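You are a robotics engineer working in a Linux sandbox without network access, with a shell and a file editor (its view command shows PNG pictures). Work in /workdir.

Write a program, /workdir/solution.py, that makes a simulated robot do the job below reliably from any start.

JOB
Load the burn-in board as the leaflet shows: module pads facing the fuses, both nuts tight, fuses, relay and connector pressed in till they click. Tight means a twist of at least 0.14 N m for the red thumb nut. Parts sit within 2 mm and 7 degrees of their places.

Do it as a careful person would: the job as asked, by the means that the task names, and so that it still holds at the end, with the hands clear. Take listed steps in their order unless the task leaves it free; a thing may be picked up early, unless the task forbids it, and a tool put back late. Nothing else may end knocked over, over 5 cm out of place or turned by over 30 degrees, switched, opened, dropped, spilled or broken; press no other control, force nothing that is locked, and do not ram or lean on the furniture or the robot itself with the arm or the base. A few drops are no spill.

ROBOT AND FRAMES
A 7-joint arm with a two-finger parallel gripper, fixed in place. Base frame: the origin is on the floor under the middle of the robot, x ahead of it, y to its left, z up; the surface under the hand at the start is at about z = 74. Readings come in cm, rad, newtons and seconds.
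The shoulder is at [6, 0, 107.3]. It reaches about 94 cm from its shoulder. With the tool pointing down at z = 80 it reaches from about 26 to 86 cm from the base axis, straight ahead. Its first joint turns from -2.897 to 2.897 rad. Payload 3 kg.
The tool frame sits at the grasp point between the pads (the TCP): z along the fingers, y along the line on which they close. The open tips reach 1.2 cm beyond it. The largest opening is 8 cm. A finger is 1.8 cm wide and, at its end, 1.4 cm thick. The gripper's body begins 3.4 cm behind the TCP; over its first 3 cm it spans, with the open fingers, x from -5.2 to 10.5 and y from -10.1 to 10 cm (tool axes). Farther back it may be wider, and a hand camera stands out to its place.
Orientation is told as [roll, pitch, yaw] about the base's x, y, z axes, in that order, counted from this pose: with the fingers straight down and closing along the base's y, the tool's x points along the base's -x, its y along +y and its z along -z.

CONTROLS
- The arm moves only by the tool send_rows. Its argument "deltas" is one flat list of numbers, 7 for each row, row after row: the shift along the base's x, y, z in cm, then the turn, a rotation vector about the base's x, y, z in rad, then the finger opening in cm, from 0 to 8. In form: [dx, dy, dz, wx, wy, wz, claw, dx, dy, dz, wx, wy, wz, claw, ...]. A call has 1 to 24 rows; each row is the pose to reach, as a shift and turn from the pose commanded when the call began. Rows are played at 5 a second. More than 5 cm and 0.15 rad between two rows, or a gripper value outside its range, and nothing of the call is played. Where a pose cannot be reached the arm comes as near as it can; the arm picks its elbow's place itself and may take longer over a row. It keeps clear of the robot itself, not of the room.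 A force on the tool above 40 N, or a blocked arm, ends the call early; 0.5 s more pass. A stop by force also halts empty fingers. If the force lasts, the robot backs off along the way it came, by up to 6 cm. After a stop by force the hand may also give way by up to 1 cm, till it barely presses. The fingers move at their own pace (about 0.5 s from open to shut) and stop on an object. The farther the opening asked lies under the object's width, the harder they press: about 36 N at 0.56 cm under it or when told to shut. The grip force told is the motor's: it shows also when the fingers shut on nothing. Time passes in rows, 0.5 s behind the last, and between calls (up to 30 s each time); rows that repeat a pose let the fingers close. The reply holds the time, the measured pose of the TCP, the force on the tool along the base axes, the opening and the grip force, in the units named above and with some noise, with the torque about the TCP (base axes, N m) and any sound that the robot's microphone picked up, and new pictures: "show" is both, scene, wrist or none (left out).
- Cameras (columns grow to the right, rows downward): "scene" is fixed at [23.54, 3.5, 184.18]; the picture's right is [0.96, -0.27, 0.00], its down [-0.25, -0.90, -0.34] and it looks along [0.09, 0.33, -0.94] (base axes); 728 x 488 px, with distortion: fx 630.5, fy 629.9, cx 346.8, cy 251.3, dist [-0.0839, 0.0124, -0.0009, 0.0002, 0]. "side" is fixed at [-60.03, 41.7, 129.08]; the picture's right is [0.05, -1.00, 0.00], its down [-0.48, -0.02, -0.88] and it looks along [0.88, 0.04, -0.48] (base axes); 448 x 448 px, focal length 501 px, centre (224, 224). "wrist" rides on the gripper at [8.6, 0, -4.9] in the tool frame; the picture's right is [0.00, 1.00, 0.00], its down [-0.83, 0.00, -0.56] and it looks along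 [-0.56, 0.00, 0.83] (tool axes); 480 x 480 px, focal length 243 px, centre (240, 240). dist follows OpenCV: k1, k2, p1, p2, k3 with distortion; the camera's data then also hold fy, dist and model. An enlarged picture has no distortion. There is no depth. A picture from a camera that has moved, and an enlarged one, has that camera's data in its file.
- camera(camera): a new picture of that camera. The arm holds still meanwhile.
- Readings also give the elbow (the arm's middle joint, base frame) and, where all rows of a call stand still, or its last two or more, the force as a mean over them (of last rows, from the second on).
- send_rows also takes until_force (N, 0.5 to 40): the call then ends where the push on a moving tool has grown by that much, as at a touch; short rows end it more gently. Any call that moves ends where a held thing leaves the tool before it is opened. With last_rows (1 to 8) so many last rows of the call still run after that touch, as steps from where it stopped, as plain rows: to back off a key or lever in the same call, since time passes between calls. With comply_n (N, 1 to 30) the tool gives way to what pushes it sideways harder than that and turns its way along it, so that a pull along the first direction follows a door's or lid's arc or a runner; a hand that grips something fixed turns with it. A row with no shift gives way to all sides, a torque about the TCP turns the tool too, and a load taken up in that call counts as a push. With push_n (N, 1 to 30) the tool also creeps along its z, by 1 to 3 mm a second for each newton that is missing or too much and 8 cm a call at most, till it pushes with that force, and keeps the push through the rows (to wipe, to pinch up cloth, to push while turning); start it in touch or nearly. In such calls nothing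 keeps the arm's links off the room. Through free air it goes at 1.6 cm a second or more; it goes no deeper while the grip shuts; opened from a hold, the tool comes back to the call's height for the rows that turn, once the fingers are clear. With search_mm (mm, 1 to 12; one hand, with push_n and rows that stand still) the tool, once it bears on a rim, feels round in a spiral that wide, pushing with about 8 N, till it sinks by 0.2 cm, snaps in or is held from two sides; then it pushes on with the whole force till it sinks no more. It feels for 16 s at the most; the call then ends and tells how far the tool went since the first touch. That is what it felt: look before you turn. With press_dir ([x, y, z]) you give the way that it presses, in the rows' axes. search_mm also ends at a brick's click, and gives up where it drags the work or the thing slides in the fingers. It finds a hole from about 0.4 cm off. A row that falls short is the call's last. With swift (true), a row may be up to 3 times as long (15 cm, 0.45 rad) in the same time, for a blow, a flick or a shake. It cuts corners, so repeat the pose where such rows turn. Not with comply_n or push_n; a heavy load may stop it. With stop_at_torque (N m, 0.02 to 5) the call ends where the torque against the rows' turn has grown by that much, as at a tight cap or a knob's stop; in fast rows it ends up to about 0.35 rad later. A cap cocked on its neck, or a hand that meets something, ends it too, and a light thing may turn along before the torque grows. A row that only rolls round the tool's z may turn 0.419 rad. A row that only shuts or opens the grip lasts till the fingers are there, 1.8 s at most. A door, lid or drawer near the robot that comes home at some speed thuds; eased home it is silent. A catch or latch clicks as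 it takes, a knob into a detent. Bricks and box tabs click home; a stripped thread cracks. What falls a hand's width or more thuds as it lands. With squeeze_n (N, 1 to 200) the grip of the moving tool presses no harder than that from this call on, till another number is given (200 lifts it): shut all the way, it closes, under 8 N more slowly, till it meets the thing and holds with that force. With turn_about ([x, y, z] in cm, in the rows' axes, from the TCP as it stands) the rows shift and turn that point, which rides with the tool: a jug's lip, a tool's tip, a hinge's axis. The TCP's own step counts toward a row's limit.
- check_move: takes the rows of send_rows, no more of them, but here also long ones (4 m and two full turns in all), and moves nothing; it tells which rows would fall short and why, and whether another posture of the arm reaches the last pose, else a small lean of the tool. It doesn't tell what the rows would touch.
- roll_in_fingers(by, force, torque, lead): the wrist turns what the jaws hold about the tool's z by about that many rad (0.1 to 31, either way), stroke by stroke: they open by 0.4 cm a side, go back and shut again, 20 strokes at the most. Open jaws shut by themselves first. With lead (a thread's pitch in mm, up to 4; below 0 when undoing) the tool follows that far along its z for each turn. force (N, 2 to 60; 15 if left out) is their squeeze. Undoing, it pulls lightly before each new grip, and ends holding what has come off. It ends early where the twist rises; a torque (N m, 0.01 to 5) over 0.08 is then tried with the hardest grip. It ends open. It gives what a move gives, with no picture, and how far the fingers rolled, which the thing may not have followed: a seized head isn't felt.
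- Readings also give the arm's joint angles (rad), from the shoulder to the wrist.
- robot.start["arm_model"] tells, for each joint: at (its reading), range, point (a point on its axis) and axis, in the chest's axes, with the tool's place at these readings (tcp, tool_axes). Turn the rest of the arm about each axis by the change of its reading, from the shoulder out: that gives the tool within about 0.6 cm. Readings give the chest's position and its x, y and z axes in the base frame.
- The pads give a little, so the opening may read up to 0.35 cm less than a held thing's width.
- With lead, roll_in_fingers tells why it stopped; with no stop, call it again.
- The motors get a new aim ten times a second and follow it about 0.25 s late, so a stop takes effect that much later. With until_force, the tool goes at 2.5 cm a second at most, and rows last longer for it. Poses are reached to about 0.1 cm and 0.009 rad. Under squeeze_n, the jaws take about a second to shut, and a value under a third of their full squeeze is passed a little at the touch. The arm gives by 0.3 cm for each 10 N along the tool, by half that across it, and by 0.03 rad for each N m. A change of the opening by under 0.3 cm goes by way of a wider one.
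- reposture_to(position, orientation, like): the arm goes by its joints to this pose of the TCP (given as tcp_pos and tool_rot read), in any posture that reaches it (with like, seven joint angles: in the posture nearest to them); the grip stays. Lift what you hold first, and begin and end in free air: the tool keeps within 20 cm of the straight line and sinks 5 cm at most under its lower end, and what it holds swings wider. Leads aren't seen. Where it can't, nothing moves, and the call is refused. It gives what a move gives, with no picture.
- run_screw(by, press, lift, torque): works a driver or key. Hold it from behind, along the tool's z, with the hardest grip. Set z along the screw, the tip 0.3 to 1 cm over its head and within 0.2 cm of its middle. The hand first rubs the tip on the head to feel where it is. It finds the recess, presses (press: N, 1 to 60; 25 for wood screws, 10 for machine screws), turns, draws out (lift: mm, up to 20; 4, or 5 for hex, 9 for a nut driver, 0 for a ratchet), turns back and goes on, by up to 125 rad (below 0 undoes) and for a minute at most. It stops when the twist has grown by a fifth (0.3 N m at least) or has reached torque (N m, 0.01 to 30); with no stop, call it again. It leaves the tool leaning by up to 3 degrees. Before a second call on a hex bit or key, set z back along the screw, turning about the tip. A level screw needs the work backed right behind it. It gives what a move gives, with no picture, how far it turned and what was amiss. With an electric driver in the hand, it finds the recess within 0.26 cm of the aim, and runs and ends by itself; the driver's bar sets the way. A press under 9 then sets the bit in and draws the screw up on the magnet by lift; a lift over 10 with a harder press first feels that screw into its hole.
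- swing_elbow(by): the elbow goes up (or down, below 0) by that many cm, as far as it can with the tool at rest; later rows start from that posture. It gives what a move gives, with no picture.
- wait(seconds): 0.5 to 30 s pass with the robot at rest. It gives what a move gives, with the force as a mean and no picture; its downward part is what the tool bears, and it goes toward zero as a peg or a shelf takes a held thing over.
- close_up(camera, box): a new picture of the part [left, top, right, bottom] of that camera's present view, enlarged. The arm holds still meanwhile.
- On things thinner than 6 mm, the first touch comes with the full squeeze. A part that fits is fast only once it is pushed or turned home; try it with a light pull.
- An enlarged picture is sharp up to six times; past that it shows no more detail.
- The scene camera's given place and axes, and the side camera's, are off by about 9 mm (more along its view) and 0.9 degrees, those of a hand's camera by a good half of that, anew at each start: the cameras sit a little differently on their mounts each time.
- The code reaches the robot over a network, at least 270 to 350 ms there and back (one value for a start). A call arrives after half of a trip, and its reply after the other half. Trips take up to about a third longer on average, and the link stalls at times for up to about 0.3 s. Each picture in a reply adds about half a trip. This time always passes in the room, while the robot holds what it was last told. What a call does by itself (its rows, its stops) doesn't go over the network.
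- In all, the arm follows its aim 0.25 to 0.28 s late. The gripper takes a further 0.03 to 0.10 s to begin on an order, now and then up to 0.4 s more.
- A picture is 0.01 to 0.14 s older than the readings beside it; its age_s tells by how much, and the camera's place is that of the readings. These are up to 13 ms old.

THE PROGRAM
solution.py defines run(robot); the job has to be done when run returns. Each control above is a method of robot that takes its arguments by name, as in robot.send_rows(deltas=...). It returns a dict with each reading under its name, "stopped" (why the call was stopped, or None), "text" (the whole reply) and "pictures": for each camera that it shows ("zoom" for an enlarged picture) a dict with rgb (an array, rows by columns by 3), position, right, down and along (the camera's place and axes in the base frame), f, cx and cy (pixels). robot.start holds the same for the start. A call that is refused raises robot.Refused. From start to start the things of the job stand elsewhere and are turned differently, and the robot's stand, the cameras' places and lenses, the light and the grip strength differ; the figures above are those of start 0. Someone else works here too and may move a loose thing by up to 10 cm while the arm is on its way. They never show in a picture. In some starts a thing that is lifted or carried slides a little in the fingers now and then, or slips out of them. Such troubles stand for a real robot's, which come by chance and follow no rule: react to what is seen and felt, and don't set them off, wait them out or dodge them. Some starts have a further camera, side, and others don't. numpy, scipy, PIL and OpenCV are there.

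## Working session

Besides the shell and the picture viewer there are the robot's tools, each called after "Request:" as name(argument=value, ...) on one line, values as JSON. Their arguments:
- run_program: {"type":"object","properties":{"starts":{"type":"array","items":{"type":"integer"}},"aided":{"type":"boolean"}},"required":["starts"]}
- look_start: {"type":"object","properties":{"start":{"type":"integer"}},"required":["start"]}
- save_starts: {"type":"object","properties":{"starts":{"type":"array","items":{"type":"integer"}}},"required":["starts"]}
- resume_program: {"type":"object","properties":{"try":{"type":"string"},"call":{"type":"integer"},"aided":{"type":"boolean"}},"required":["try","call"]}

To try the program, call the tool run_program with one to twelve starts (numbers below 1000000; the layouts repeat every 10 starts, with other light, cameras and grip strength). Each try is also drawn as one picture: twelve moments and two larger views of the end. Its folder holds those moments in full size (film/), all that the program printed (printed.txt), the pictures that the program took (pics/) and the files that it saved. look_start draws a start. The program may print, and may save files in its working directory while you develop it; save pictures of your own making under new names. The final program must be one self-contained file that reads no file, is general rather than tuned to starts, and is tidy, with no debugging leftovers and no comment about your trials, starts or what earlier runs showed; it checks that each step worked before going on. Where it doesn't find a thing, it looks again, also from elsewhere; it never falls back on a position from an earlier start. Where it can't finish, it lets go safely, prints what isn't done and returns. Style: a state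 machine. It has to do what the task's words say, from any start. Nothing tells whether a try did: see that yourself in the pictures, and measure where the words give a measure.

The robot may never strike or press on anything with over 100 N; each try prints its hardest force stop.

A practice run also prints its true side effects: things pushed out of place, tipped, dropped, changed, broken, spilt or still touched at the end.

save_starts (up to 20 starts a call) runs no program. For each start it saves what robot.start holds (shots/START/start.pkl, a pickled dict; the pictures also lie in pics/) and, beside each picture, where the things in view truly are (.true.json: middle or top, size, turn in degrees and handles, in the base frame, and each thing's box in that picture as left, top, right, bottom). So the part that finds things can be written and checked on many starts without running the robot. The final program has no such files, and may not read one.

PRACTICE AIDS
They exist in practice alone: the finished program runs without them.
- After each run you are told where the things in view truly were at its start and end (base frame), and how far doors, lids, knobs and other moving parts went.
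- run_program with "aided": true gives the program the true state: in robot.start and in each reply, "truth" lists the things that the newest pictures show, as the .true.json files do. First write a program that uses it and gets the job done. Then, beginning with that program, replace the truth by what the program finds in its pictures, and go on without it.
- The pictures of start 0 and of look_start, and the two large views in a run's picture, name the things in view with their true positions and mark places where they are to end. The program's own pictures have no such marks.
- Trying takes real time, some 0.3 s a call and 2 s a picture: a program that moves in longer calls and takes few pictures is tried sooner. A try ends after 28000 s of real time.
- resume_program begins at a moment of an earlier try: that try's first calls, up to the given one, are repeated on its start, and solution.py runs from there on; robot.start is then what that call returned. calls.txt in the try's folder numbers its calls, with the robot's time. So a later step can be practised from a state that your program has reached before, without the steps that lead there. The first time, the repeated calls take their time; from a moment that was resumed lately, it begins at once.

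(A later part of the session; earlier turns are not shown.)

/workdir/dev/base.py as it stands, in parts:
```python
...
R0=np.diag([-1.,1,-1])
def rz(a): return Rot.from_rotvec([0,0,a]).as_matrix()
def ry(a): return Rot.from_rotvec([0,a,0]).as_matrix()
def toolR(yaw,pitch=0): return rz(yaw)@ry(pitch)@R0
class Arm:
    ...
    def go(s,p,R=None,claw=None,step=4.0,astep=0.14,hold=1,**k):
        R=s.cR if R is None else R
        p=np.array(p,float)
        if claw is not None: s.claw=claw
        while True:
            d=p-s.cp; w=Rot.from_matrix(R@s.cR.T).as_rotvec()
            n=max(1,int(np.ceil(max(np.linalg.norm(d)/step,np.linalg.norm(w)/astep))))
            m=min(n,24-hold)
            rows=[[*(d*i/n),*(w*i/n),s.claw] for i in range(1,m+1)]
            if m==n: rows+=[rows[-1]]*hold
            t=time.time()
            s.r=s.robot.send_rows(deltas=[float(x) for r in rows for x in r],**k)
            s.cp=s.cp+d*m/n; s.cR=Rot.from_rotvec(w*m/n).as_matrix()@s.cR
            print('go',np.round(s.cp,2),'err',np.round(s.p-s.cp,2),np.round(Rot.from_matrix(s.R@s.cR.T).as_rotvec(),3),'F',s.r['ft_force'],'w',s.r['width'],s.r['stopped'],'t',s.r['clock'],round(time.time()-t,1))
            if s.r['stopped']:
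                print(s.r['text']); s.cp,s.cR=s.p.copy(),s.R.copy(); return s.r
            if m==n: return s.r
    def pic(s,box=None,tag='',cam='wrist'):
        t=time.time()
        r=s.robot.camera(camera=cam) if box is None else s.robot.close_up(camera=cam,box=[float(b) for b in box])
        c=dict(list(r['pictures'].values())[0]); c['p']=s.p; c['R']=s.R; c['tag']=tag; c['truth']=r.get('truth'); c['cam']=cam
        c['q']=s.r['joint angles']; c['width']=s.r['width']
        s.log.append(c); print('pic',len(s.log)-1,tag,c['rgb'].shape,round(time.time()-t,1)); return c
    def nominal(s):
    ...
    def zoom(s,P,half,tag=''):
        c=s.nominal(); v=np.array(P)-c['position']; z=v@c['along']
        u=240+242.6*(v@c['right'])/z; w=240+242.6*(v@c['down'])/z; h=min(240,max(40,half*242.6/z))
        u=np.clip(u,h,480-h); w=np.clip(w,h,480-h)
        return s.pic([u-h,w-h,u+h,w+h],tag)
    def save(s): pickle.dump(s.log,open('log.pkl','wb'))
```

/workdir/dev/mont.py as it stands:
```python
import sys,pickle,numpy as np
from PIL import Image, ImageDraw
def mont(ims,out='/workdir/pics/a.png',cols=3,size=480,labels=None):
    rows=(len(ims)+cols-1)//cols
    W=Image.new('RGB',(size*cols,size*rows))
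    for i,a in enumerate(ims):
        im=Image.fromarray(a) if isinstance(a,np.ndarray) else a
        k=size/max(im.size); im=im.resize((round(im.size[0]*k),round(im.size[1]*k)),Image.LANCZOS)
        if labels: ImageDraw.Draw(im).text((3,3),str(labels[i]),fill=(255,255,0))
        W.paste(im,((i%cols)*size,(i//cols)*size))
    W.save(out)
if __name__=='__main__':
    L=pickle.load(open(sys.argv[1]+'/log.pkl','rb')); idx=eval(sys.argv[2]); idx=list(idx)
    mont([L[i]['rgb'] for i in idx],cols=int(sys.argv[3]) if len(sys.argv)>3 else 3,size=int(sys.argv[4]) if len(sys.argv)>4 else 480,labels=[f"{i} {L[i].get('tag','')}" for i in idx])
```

Request:
run_program(starts=[2])

```text
start 2: the program ran to its end; ended at 118 s after 65 calls; force stops 0; side effects: none; picture: runs/004_start2/film.png
truly, at the start (base frame, cm): camera module middle [-1.3, 67.1, 75.3], turned -78.0 degrees; lens hood middle [4.9, 45.0, 74.9], turned 165.0 degrees; camera module middle [20.2, 82.0, 75.3], turned -113.0 degrees; lens hood middle [20.5, 36.4, 74.9], turned 5.0 degrees; camera module middle [18.1, 55.7, 75.8], turned -21.0 degrees; lens hood middle [0.1, 50.4, 74.9], turned 50.0 degrees; camera module middle [-8.1, 62.8, 75.3], turned 44.0 degrees; lens hood middle [17.6, 38.8, 74.9], turned -157.0 degrees; camera module middle [14.1, 51.8, 75.8], turned -121.0 degrees; lens hood middle [3.4, 71.6, 74.9], turned 89.0 degrees; camera module middle [23.9, 75.1, 75.3], turned 152.0 degrees; lens hood middle [8.9, 41.4, 74.9], turned -117.0 degrees; hold-down plate middle [56.6, 27.2, 76.5], turned -45.0 degrees; red thumb nut middle [31.3, 21.2, 74.7], turned 110.0 degrees; red thumb nut middle [49.3, 7.4, 75.2], turned 87.0 degrees; purple blade fuse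 middle [41.3, 15.6, 74.8], turned -21.0 degrees
truly, at the end (base frame, cm): camera module middle [-1.3, 67.1, 75.3], turned -78.0 degrees; lens hood middle [4.9, 45.0, 74.9], turned 165.0 degrees; camera module middle [20.2, 82.0, 75.3], turned -113.0 degrees; lens hood middle [20.5, 36.4, 74.9], turned 5.0 degrees; camera module middle [18.1, 55.7, 75.8], turned -21.0 degrees; lens hood middle [0.1, 50.4, 74.9], turned 50.0 degrees; camera module middle [-8.1, 62.8, 75.3], turned 44.0 degrees; lens hood middle [17.6, 38.8, 74.9], turned -157.0 degrees; camera module middle [14.1, 51.8, 75.8], turned -121.0 degrees; lens hood middle [3.4, 71.6, 74.9], turned 89.0 degrees; camera module middle [23.9, 75.1, 75.3], turned 152.0 degrees; lens hood middle [8.9, 41.4, 74.9], turned -117.0 degrees; hold-down plate middle [56.6, 27.2, 76.5], turned -45.0 degrees; red thumb nut middle [31.3, 21.2, 74.7], turned 110.0 degrees; red thumb nut middle [49.3, 7.4, 75.2], turned 87.0 degrees; purple blade fuse middle [41.3, 15.6, 74.8], turned -21.0 degrees
6  0.03] [-0.002 -0.    -0.004] F [-0.2, -0.2, -0.5] w 8.0 None t 64.6 3.3
pic 15 module (480, 480, 3) 1.3
go [-0.55 67.26 88.  ] err [0.15 0.01 0.17] [-0.002 -0.    -0.004] F [0.4, -0.8, 0.3] w 8.0 None t 66.6 1.4
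go [10.98 51.08 83.94] err [ 0.19 -0.05  0.11] [ 0.004 -0.001 -0.005] F [0.1, -0.6, -0.2] w 8.0 None t 71.7 5.6
pic 16 hood (480, 480, 3) 1.4
go [ 4.36 44.46 80.34] err [-0.06 -0.24 -0.04] [ 0.004 -0.001 -0.004] F [0.2, 0.5, -0.2] w 8.0 None t 74.2 1.3
pic 17 hood (480, 480, 3) 1.1
go [ 4.36 44.46 88.  ] err [-0.39  0.32 -0.05] [ 0.004 -0.001 -0.004] F [0.0, -0.5, -1.1] w 8.0 None t 76.3 1.6
go [37.38 27.28 83.74] err [ 0.06 -0.2   0.08] [-0.001 -0.001 -0.001] F [-0.6, 1.2, -0.9] w 8.0 None t 79.6 3.3
pic 18 nut (480, 480, 3) 1.8
go [30.76 20.66 80.14] err [-0.04 -0.03 -0.31] [-0.001 -0.001 -0.001] F [-0.3, -0.7, -0.3] w 8.0 None t 82.1 2.1
pic 19 nut (480, 480, 3) 1.3
go [30.76 20.66 88.  ] err [-0.08 -0.28  0.09] [-0.    -0.003 -0.   ] F [0.3, 0.7, -0.1] w 8.0 None t 84.2 1.2
go [44.38 23.63 83.84] err [-0.03 -0.25  0.21] [ 0.004  0.003 -0.   ] F [-0.1, 0.4, 0.1] w 8.0 None t 86.3 1.4
pic 20 fuse (480, 480, 3) 1.8
go [41.02 14.88 80.24] err [ 0.02 -0.01  0.37] [ 0.005  0.    -0.   ] F [-0.3, 0.0, 0.1] w 8.0 None t 88.8 2.2
pic 21 fuse (480, 480, 3) 1.3
go [40.58 15.88 80.24] err [-0.04 -0.03  0.06] [ 0.001  0.002 -0.001] F [0.0, 0.7, -0.6] w 8.0 None t 93.1 2.6
pic 22 fuse (480, 480, 3) 1.7
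go [40.58 15.88 88.  ] err [ 0.02 -0.15 -0.22] [-0. -0. -0.] F [-0.1, 0.3, 0.4] w 8.0 None t 95.2 1.1
go [54.65  8.   84.34] err [ 0.04 -0.08 -0.14] [-0.003  0.002 -0.002] F [-0.8, -0.4, -0.4] w 8.0 None t 97.5 1.5
pic 23 conn (480, 480, 3) 1.4
go [46.54 12.68 80.74] err [-0.02 -0.14  0.41] [-0.004  0.001 -0.002] F [0.9, -0.8, -0.4] w 8.0 None t 100.0 1.6
pic 24 conn (480, 480, 3) 1.7
go [46.82 11.64 80.74] err [-0.01 -0.09 -0.04] [-0.001 -0.002  0.004] F [-0.1, -0.3, -0.1] w 8.0 None t 104.2 2.4
pic 25 conn (480, 480, 3) 1.3
go [46.82 11.64 88.  ] err [-0.01  0.06 -0.06] [-0.001 -0.002  0.002] F [-0.4, -0.6, -0.4] w 8.0 None t 106.3 1.0
go [78.85 27.   84.04] err [-0.13 -0.13 -0.19] [-0.    -0.004  0.001] F [-1.1, 0.2, 0.5] w 8.0 None t 110.0 2.9
pic 26 relay (480, 480, 3) 1.1
go [70.74 31.68 80.44] err [-0.08 -0.01  0.02] [-0.    -0.004  0.001] F [0.0, 0.2, 0.2] w 8.0 None t 112.4 1.8
pic 27 relay (480, 480, 3) 1.8
go [71.02 30.64 80.44] err [-0.01  0.04 -0.07] [-0.001 -0.002 -0.003] F [0.1, 0.1, 0.5] w 8.0 None t 116.8 2.4
pic 28 relay (480, 480, 3) 1.2
```

```bash
cd /workdir; python3 dev/mont.py runs/004_start2 "[9,10,11,12,13,14,15,16,17]" 3 480; cp pics/a.png pics/b.png; python3 dev/mont.py runs/004_start2 "range(18,29)" 4 400; python3 dev/cal0.py runs/004_start2 | tail -n 18; grep '^go' runs/004_start2/printed.txt | head -16 | cut -c1-90
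```

```text
  8.00000e-04  7.54259e+01  5.10000e-03] rms 0.023518763350383675 0.014323545848064612
10:[ 0.03 -0.02] 20:[ 0.08 -0.14] 30:[ 0.31 -0.05] 40:[-0.15  0.16] 50:[0.24 0.14] 60:[ 0.09 -0.04] 70:[0.06 0.09] 80:[-0.05 -0.04]

 tcp [-3.23000e-02 -1.53700e-01  8.26200e-01  3.10000e-03 -2.30000e-03
 -3.80000e-03  7.53865e+01] rms 0.025519461736045922 0.015925047852135776
10:[-0.09  0.44] 20:[-0.14  0.25] 30:[-0.3   0.25] 40:[0.1  0.32] 50:[-0.06  0.21] 60:[-0.11  0.47] 70:[0.16 0.32] 80:[0.   0.19]

 tcp [-3.16000e-02 -1.55800e-01  8.22600e-01  3.00000e-03 -2.30000e-03
 -3.80000e-03  7.53837e+01  1.90000e-03] rms 0.02546301322143147 0.01583497155388791
10:[-0.09  0.44] 20:[-0.15  0.25] 30:[-0.3   0.24] 40:[0.1  0.32] 50:[-0.07  0.2 ] 60:[-0.11  0.46] 70:[0.16 0.31] 80:[0.02 0.21]

 avg [-2.63000e-02 -1.44200e-01  7.47800e-01  3.20000e-03 -2.10000e-03
 -1.30000e-03  7.54096e+01] rms 0.0177157511987723 0.007575456034432548
10:[-0.03  0.22] 20:[-0.02  0.07] 30:[0.  0.1] 40:[-0.03  0.24] 50:[0.08 0.17] 60:[-0.    0.22] 70:[0.11 0.22] 80:[-0.06  0.05]

 avg [-2.50000e-02 -1.48100e-01  7.38300e-01  3.00000e-03 -2.10000e-03
 -1.20000e-03  7.54046e+01  3.30000e-03] rms 0.017501415808305436 0.007783020689931419
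10:[-0.03  0.21] 20:[-0.03  0.08] 30:[0.01 0.1 ] 40:[-0.02  0.24] 50:[0.08 0.17] 60:[-0.01  0.22] 70:[0.11 0.21] 80:[-0.02  0.08]
go [29.12 40.92 88.22] err [ 0.05 -0.19  0.03] [-0.003  0.003  0.002] F [-0.3, 0.4, -0.3] 
go [34.4  46.2  88.25] err [ 0.02 -0.03  0.04] [-0.004 -0.002  0.002] F [-0.1, 0.1, 0.2] w
go [36.24 39.58 87.38] err [ 0.1  -0.12  0.08] [-0.001 -0.002  0.001] F [0.3, -0.3, -0.6] 
go [27.78 48.04 87.38] err [-0.08  0.05  0.06] [ 0.004 -0.003 -0.005] F [0.2, -0.5, 0.9] w
go [31.63 43.84 88.75] err [-0.   -0.01 -0.07] [-0.002 -0.004  0.002] F [0.3, -0.2, -0.2] 
go [32.04 43.43 88.75] err [ 0.05 -0.06  0.09] [-0.002  0.001  0.003] F [0.4, 0.3, 1.0] w 
go [33.98 40.51 88.22] err [ 0.02 -0.06 -0.01] [0.003 0.002 0.004] F [0.7, -0.6, -1.1] w 8
go [28.71 45.78 88.22] err [-0.02  0.04 -0.08] [ 0.003  0.    -0.001] F [1.1, -0.7, 0.6] w
go [ 34.    45.8  100.24] err [-0.11  0.02  0.03] [-0.005 -0.     0.001] F [-0.4, 0.0, -0.
go [ 34.    45.8  100.24] err [-0.11  0.02  0.13] [-0.005 -0.     0.001] F [-0.1, -0.7, 0.
go [ 34.    45.8  100.24] err [-0.11  0.02  0.13] [-0.005 -0.     0.001] F [0.1, 0.0, -0.6
go [ 34.    45.8  100.24] err [-0.11  0.02  0.13] [-0.005 -0.     0.001] F [0.2, 0.3, -0.6
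go [31.8 43.6 93. ] err [-0.08  0.24  0.01] [ 0.004 -0.001 -0.001] F [0.8, 0.3, -0.3] w 8.
go [31.8 43.6 88. ] err [ 0.05 -0.01  0.05] [ 0.003 -0.    -0.001] F [0.7, -0.2, 0.6] w 8.
go [ 7.11 68.89 84.24] err [-0.17 -0.49 -0.21] [0.002 0.    0.002] F [1.6, -0.1, 0.1] w 8.
go [-2.05 66.94 80.64] err [ 0.02 -0.17  0.02] [0.002 0.    0.004] F [-0.4, 0.0, 0.2] w 8.
```

View /workdir/pics/b.png

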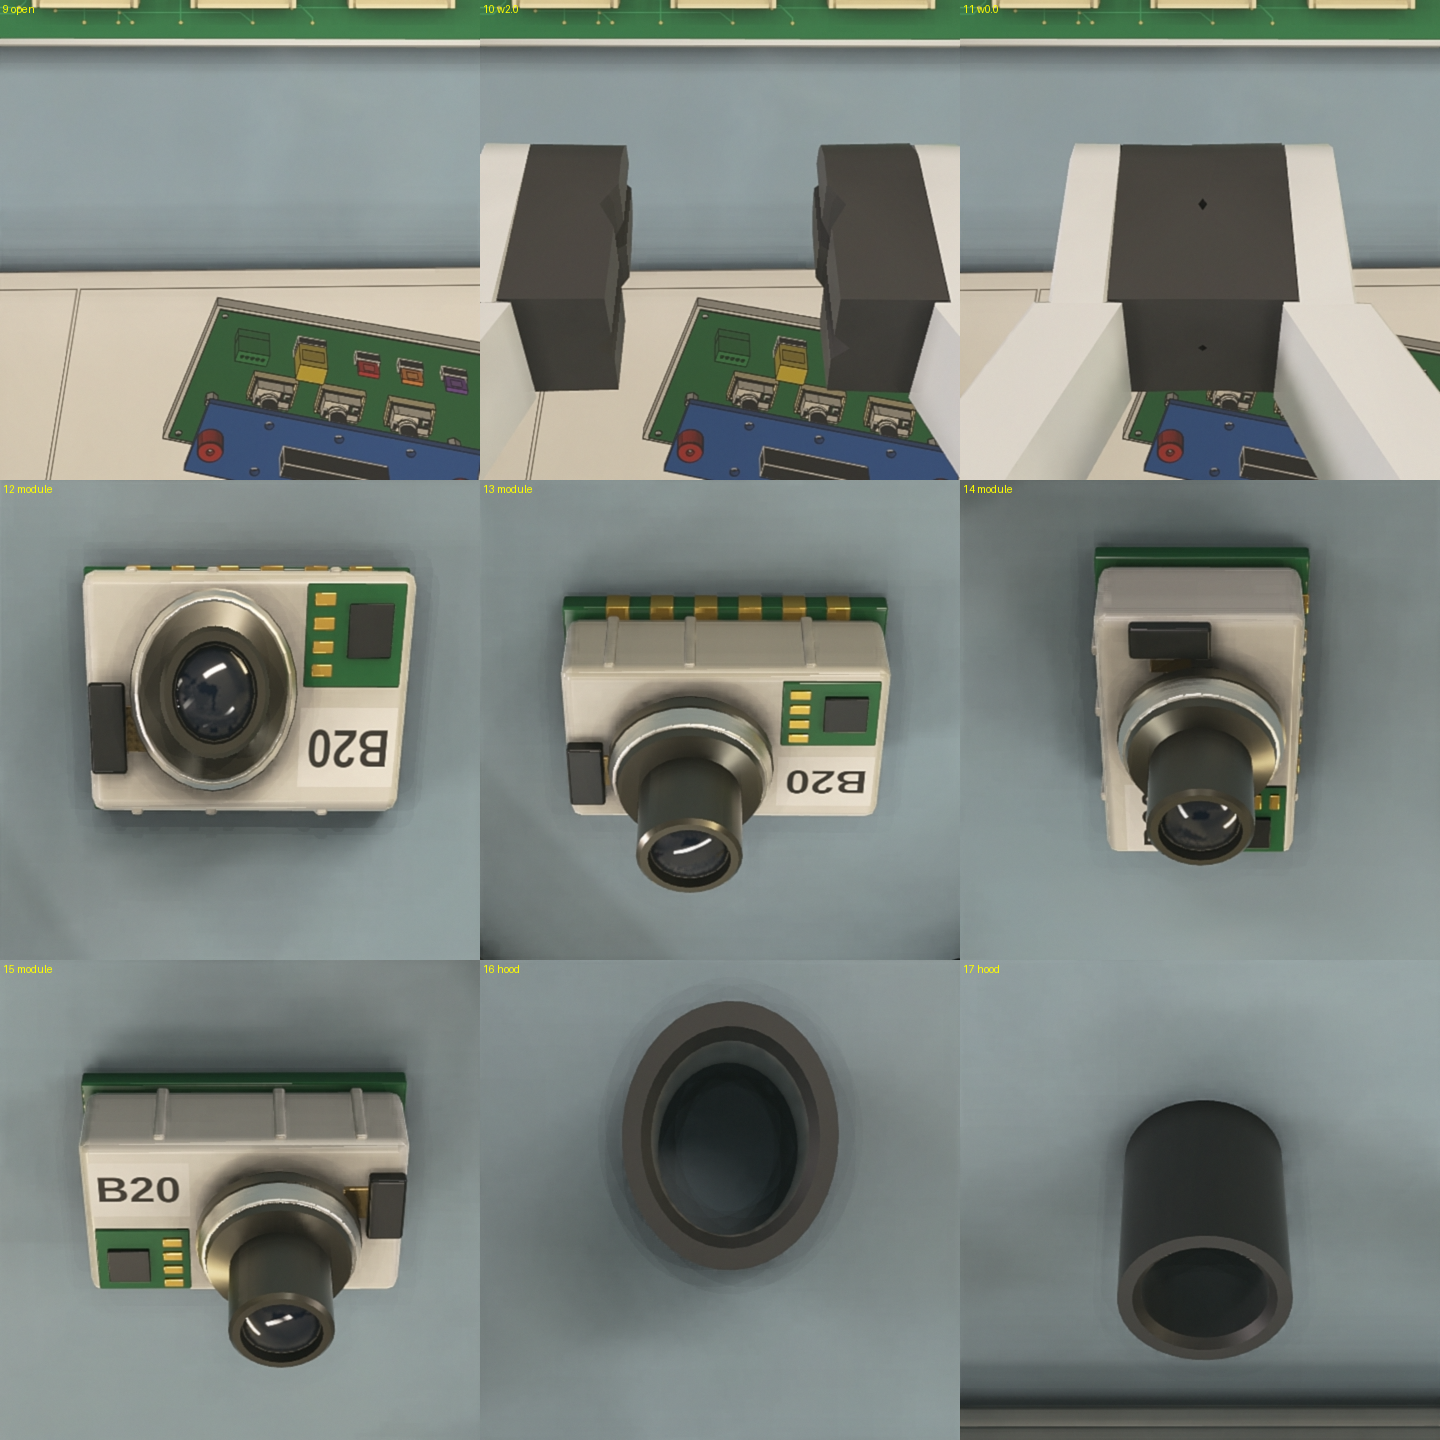

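View /workdir/pics/a.png

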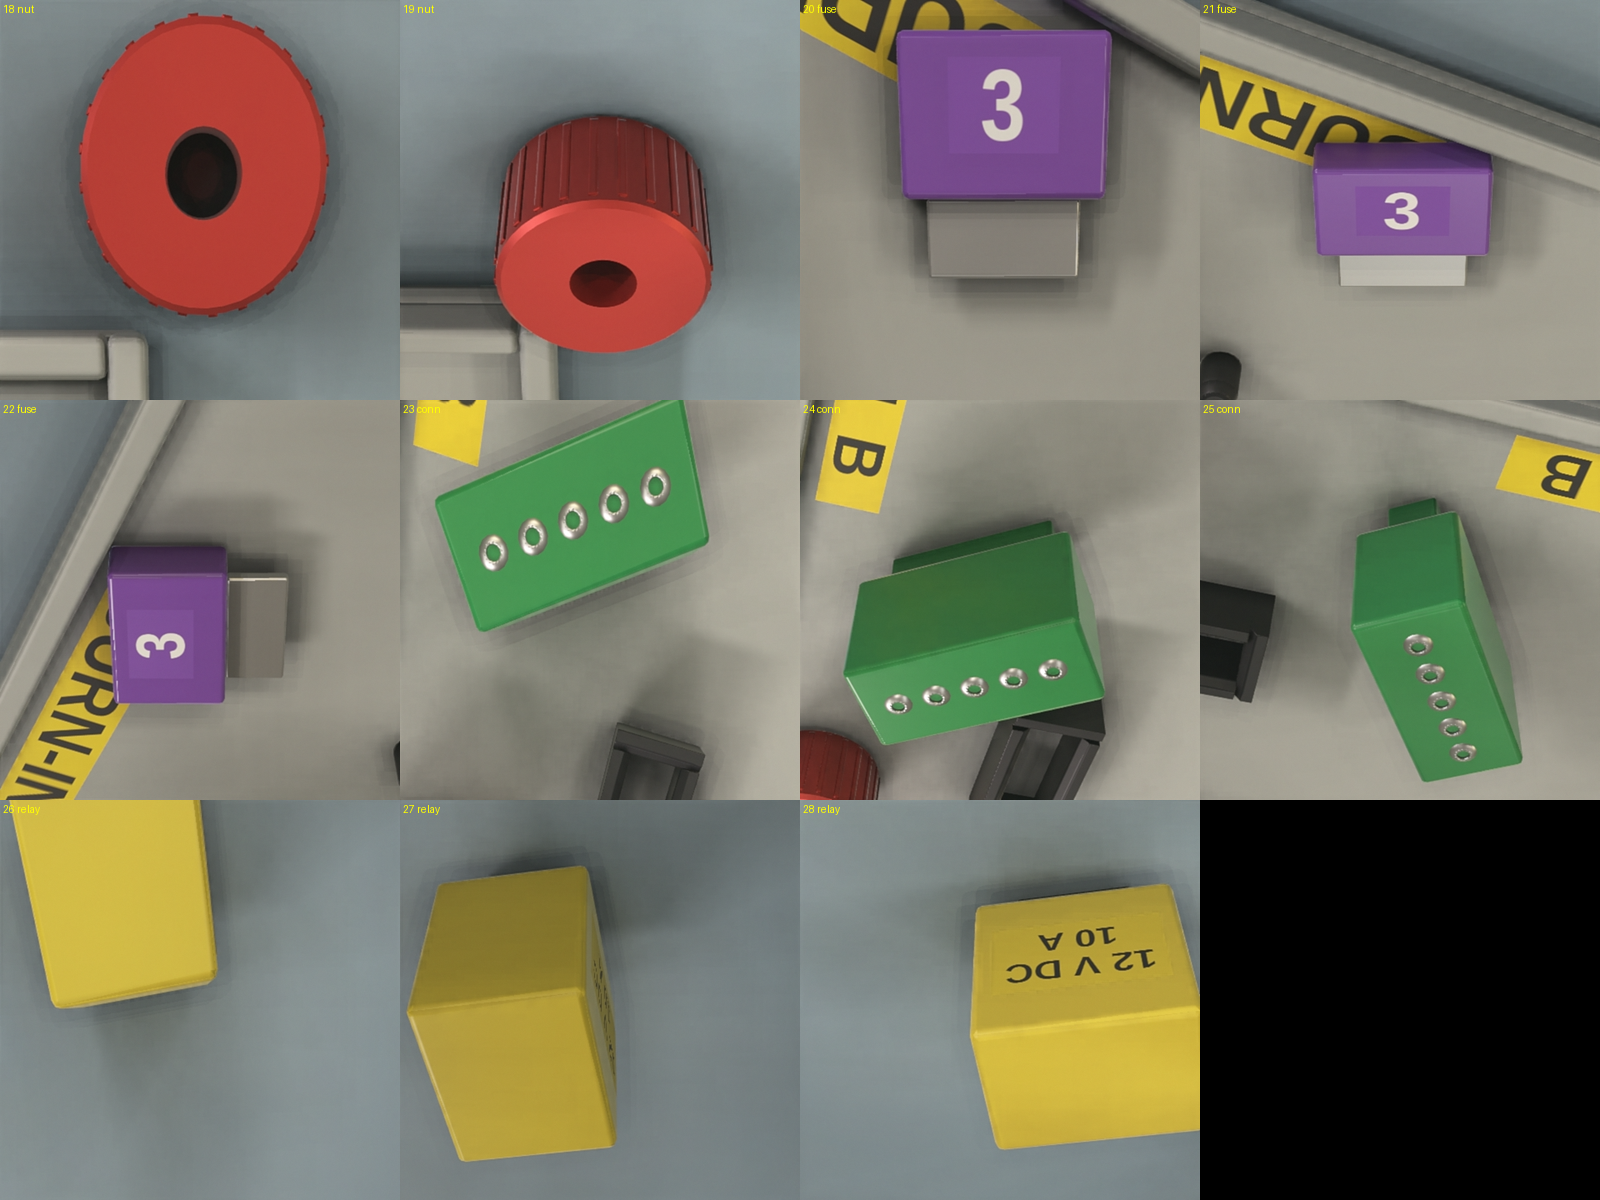

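```bash
cd /workdir
cat > dev/t1.py <<'E'
def look(a,P,yaw,elev,dist):
    R=toolR(yaw); fw=-R[:,0]; e=np.radians(elev)
    cam=np.array(P)-fw*dist*np.sin(e)+[0,0,dist*np.cos(e)]
    a.go(cam-R@[8.6,0,-4.96],R,hold=2); a.r=a.robot.wait(seconds=1.0)
def czoom(a,cam,P,half,tag):
    c=a.robot.start['pictures'][cam]; v=np.array(P)-c['position']; z=v@c['along']
    u=c['cx']+c['f']*(v@c['right'])/z; w=c['cy']+c['f']*(v@c['down'])/z; h=half*c['f']/z
    a.pic([u-h,w-h,u+h,w+h],tag,cam)
def run(robot):
    a=Arm(robot)
    B=np.array([31.8,43.6,75.4]); y0=np.radians(45); Rb=rz(y0-np.pi/2)
    W=lambda x,y,z=0: B+Rb@[x,y,z]
    a.go(W(0,-8,15),toolR(y0),hold=0)
    for i in range(6):
        a.r=robot.wait(seconds=0.5); print('settle',np.round(a.p-a.cp,2),a.r['clock'],np.round(Rot.from_matrix(a.R@a.cR.T).as_rotvec(),3))
    r=robot.camera(camera='wrist'); print(list(r.keys()))
    for tag,P,h in [('sock',W(-5.5,-1,0.4),3.2),('fuseh',W(-8,-6,0.4),3),('relayh',W(3,-6,0.4),3),('looph',W(9,-6,0.4),3),('stud',W(11,2,3),3.5)]:
        for yaw,el,d in [(0,0,15),(0,42,14),(1.57,42,14)]:
            look(a,P,y0+yaw,el,d); a.zoom(P,h,tag)
    for tag,P in [('trayA',W(-24.5,0,-0.9)),('trayB',W(29,-1,-0.9))]:
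        for yaw,el in [(0,5),(0,40),(1.2,40)]:
            look(a,P,y0+yaw,el,32); a.zoom(P,15,tag)
    for tag,P in [('plate',[56.6,27.2,76.5])]:
        for yaw,el in [(0,45),(1.57,40)]:
            look(a,P,y0+yaw,el,16); a.zoom(P,7,tag)
    c=robot.start['pictures']['side']; print(c['position'],robot.start['pictures']['scene']['position'])
    # the hand seen level from the side camera
    P=W(-5,-5,22); d=P-c['position']; az=np.arctan2(d[1],d[0]); el=np.arctan2(-d[2],np.hypot(d[0],d[1]))
    for k in (1,):
        R=rz(az)@ry(el)@rz(k*np.pi/2)@R0
        a.go(P,R,claw=0,hold=5); a.r=robot.wait(seconds=1.0); czoom(a,'side',P-R[:,2]*9,14,'hand'); czoom(a,'side',P-R[:,2]*2+R[:,0]*3,8.5,'hand')
    R=rz(az)@ry(el)@R0
    a.go(P,R,claw=3,hold=5); a.r=robot.wait(seconds=1.0); czoom(a,'side',P-R[:,2]*9,14,'hand'); czoom(a,'side',P-R[:,2]*2,8.5,'hand')
    a.save()
E
sed -i "s/^            print('go'/            if getattr(s,'v',0): print('go'/; s/; print('pic',len(s.log)-1,tag,c\['rgb'\].shape,round(time.time()-t,1))//" dev/base.py
cat dev/base.py dev/t1.py > solution.py
```

```text
(no output)
```

Request:
run_program(starts=[2])

```text
start 2: the program ran to its end; ended at 153 s after 85 calls; force stops 0; side effects: none; picture: runs/005_start2/film.png
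truly, at the start (base frame, cm): camera module middle [-1.3, 67.1, 75.3], turned -78.0 degrees; lens hood middle [4.9, 45.0, 74.9], turned 165.0 degrees; camera module middle [20.2, 82.0, 75.3], turned -113.0 degrees; lens hood middle [20.5, 36.4, 74.9], turned 5.0 degrees; camera module middle [18.1, 55.7, 75.8], turned -21.0 degrees; lens hood middle [0.1, 50.4, 74.9], turned 50.0 degrees; camera module middle [-8.1, 62.8, 75.3], turned 44.0 degrees; lens hood middle [17.6, 38.8, 74.9], turned -157.0 degrees; camera module middle [14.1, 51.8, 75.8], turned -121.0 degrees; lens hood middle [3.4, 71.6, 74.9], turned 89.0 degrees; camera module middle [23.9, 75.1, 75.3], turned 152.0 degrees; lens hood middle [8.9, 41.4, 74.9], turned -117.0 degrees; hold-down plate middle [56.6, 27.2, 76.5], turned -45.0 degrees; red thumb nut middle [31.3, 21.2, 74.7], turned 110.0 degrees; red thumb nut middle [49.3, 7.4, 75.2], turned 87.0 degrees; purple blade fuse middle [41.3, 15.6, 74.8], turned -21.0 degrees
truly, at the end (base frame, cm): camera module middle [-1.3, 67.1, 75.3], turned -78.0 degrees; lens hood middle [4.9, 45.0, 74.9], turned 165.0 degrees; camera module middle [20.2, 82.0, 75.3], turned -113.0 degrees; lens hood middle [20.5, 36.4, 74.9], turned 5.0 degrees; camera module middle [18.1, 55.7, 75.8], turned -21.0 degrees; lens hood middle [0.1, 50.4, 74.9], turned 50.0 degrees; camera module middle [-8.1, 62.8, 75.3], turned 44.0 degrees; lens hood middle [17.6, 38.8, 74.9], turned -157.0 degrees; camera module middle [14.1, 51.8, 75.8], turned -121.0 degrees; lens hood middle [3.4, 71.6, 74.9], turned 89.0 degrees; camera module middle [23.9, 75.1, 75.3], turned 152.0 degrees; lens hood middle [8.9, 41.4, 74.9], turned -117.0 degrees; hold-down plate middle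 [56.6, 27.2, 76.5], turned -45.0 degrees; red thumb nut middle [31.3, 21.2, 74.7], turned 110.0 degrees; red thumb nut middle [49.3, 7.4, 75.2], turned 87.0 degrees; purple blade fuse middle [41.3, 15.6, 74.8], turned -21.0 degrees
settle [ 0.22 -0.31 -0.06] 4.1 [-0.002  0.002 -0.   ]
settle [ 0.22 -0.31 -0.06] 5.5 [-0.002  0.002 -0.   ]
settle [ 0.22 -0.31 -0.06] 6.9 [-0.002  0.002 -0.   ]
settle [ 0.22 -0.31 -0.06] 8.3 [-0.002  0.002 -0.   ]
settle [ 0.22 -0.31 -0.06] 9.7 [-0.002  0.002 -0.   ]
settle [ 0.22 -0.31 -0.06] 11.0 [-0.002  0.002 -0.   ]
['stopped', 'text', 'taken', 'pictures']
[ 47.16 -47.66 109.34] [  3.26  18.74 178.08]
```

```bash
cd /workdir; python3 dev/mont.py runs/005_start2 "[0,1,3,4,6,7,9,10,12,13,21,22]" 4 400; cp pics/a.png pics/b.png; python3 dev/mont.py runs/005_start2 "[23,24,25,26]" 2 600
```

```text
(no output)
```

View /workdir/pics/b.png

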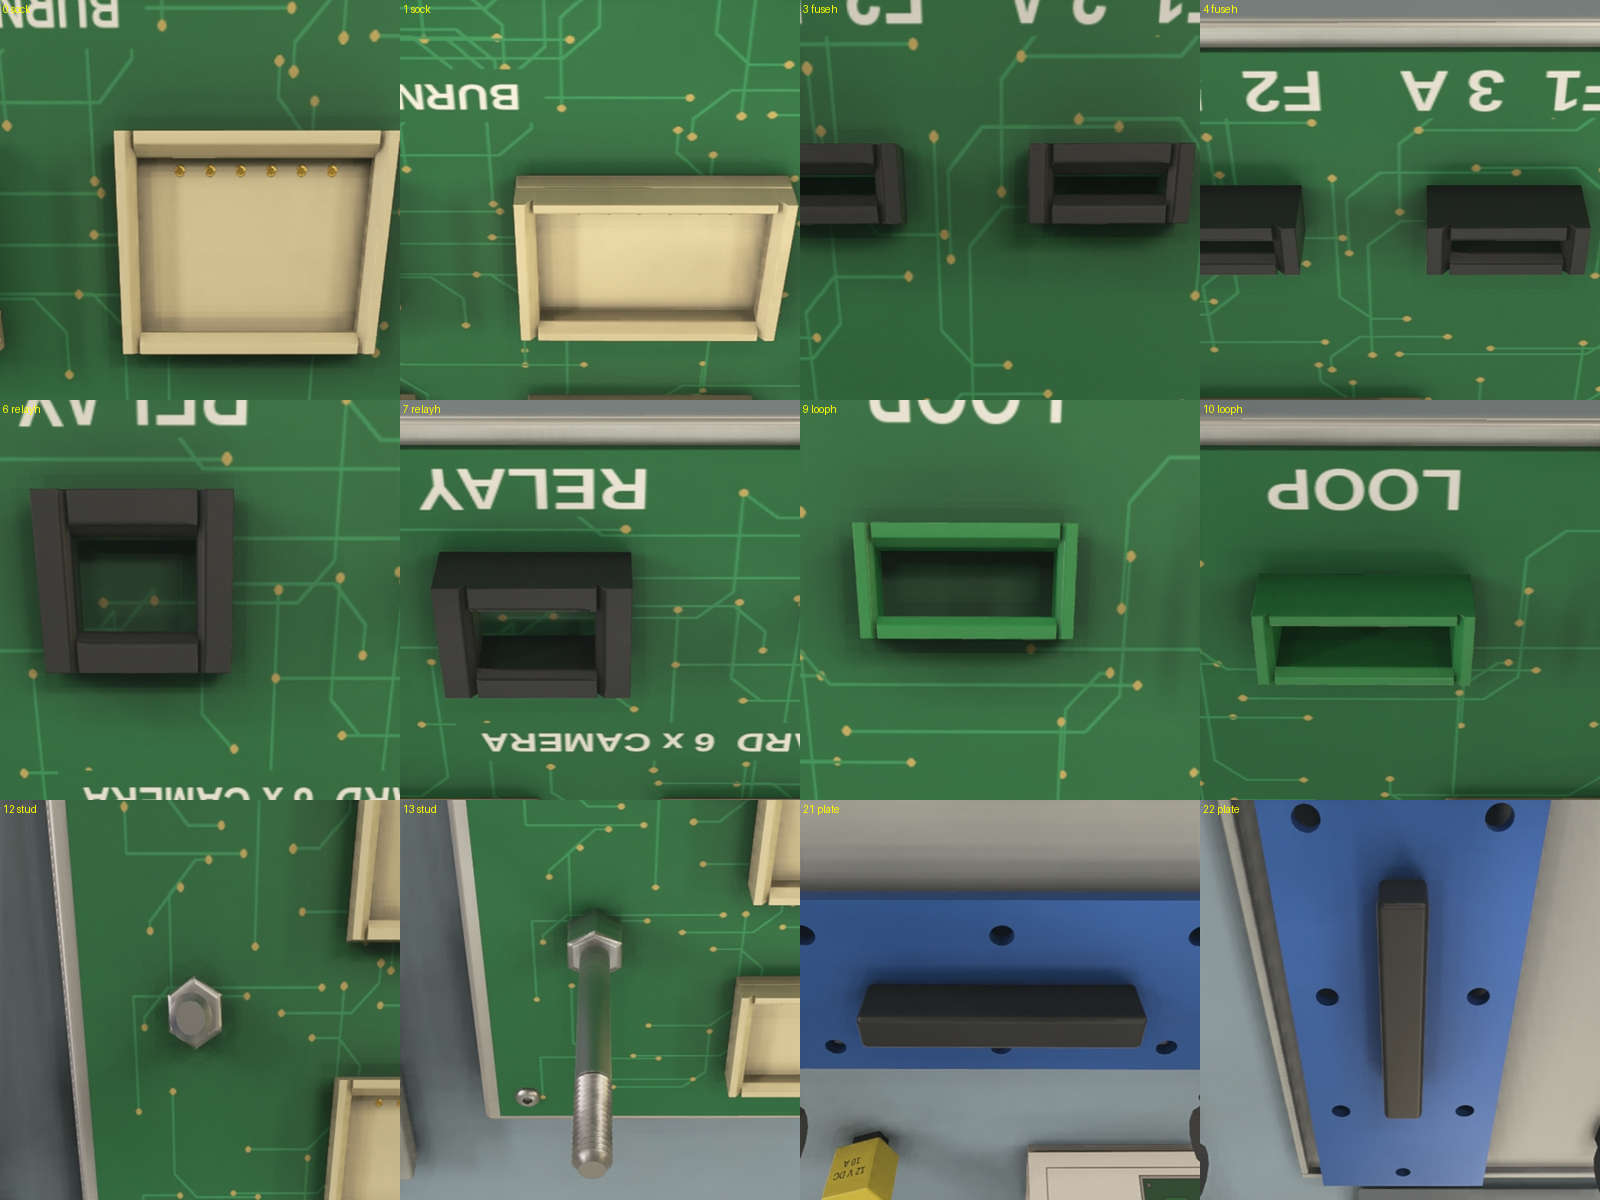

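View /workdir/pics/a.png

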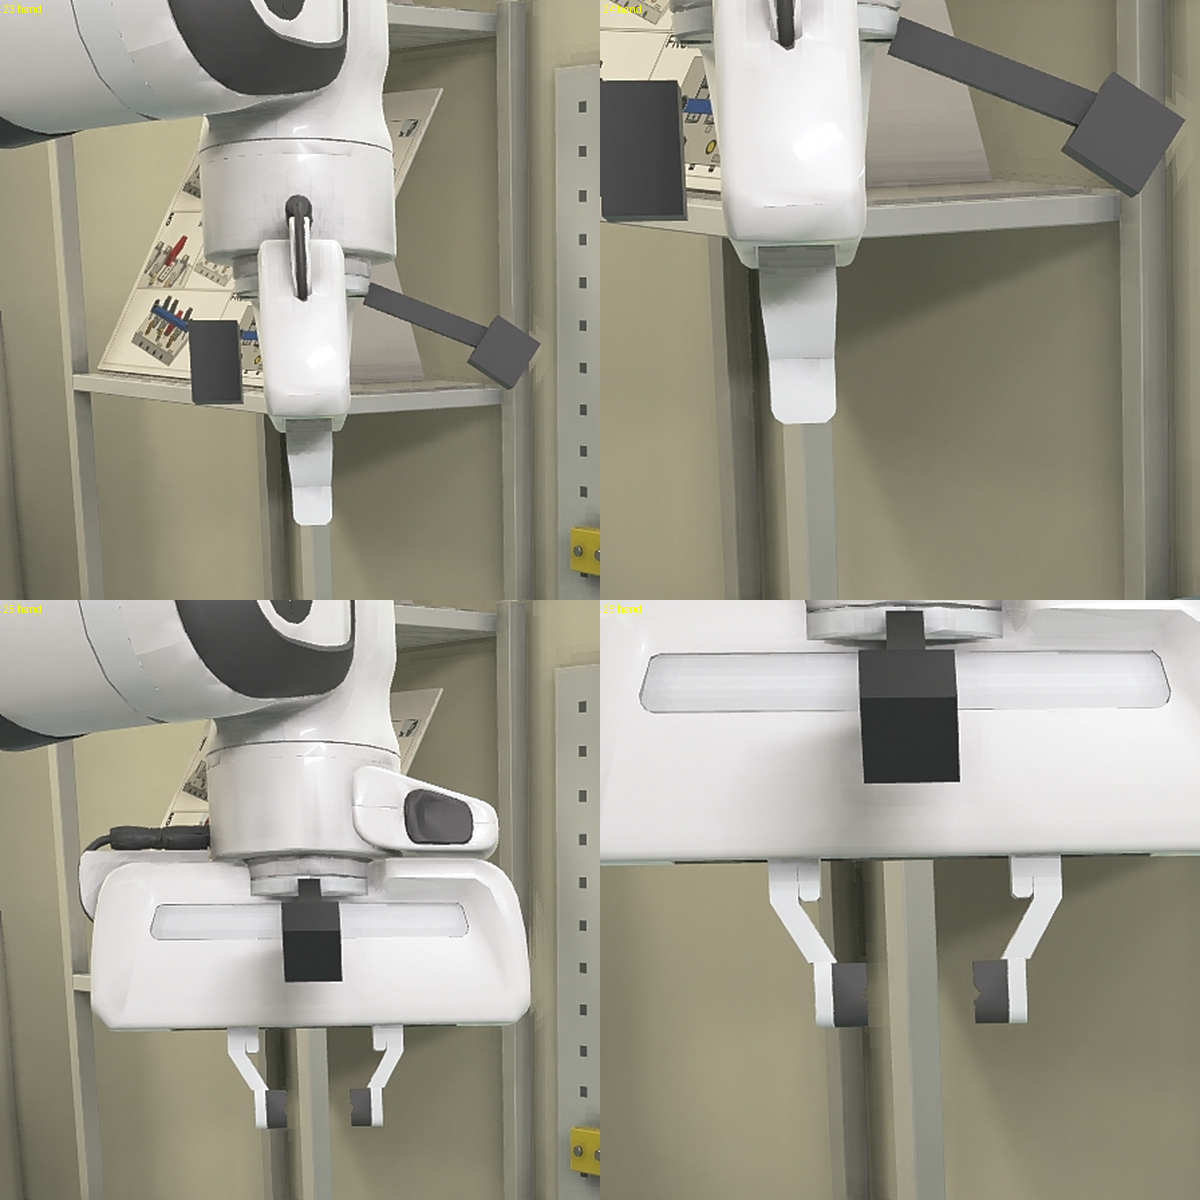

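```bash
cd /workdir
cat > dev/ortho.py <<'E'
import pickle,numpy as np,cv2,sys
sys.path.insert(0,'/workdir/dev')
from scipy.spatial.transform import Rotation as Rot
from mont import mont
X=np.array([-0.026,-0.144,0.748,.0032,-.0021,-.0013])
def pose(c):
    R=np.array([c['right'],c['down'],c['along']]).T
    R2=c['R']@Rot.from_rotvec([-0.4675,-0.4671,1.5197]).as_matrix(); p=(c['position']+c['p']+c['R']@[8.6,0,-4.96])/2
    R=Rot.from_matrix([R,R2]).mean().as_matrix()
    return p+R@X[:3],R@Rot.from_rotvec(X[3:]).as_matrix()
def ortho(c,z,ctr,yaw,xr,yr,res,grid=1):
    Xg,Yg=np.meshgrid(np.arange(xr[0],xr[1],res),np.arange(yr[1],yr[0],-res)); cs,sn=np.cos(yaw),np.sin(yaw)
    P=np.stack([ctr[0]+cs*Xg-sn*Yg,ctr[1]+sn*Xg+cs*Yg,np.full_like(Xg,z)],-1); p,R=pose(c); v=(P-p)@R
    im=cv2.remap(c['rgb'],(c['cx']+c['f']*v[...,0]/v[...,2]-.5).astype('f4'),(c['cy']+c['f']*v[...,1]/v[...,2]-.5).astype('f4'),cv2.INTER_CUBIC)
    for x in np.arange(np.ceil(xr[0]/grid)*grid,xr[1],grid):
        u=round((x-xr[0])/res); cv2.putText(im,f'{x:g}',(u-6,10),0,0.35,(255,255,0))
        for y in np.arange(np.ceil(yr[0]/grid)*grid,yr[1],grid):
            w=round((yr[1]-y)/res); cv2.drawMarker(im,(u,w),(255,0,255),0,3); cv2.putText(im,f'{y:g}',(0,w+4),0,0.35,(255,255,0))
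    return im
if __name__=='__main__':
    L4=pickle.load(open('runs/004_start2/log.pkl','rb')); L5=pickle.load(open('runs/005_start2/log.pkl','rb'))
    B=(31.8,43.6); y=-np.pi/4
    a=ortho(L4[8],75.4,B,y,(-15,15),(-11,11),0.04,2)
    b=ortho(L5[15],74.5,B,y,(-37,-11),(-15,15),0.04,2)
    c=ortho(L5[18],74.5,B,y,(13,45),(-15,15),0.04,2)
    d=ortho(pickle.load(open('runs/003_start2/log.pkl','rb'))[0],74,B,y,(-25,25),(-20,25),0.07,5)
    mont([a,b,c,d],cols=2,size=750)
E
python3 dev/ortho.py
```

```text
(no output)
```

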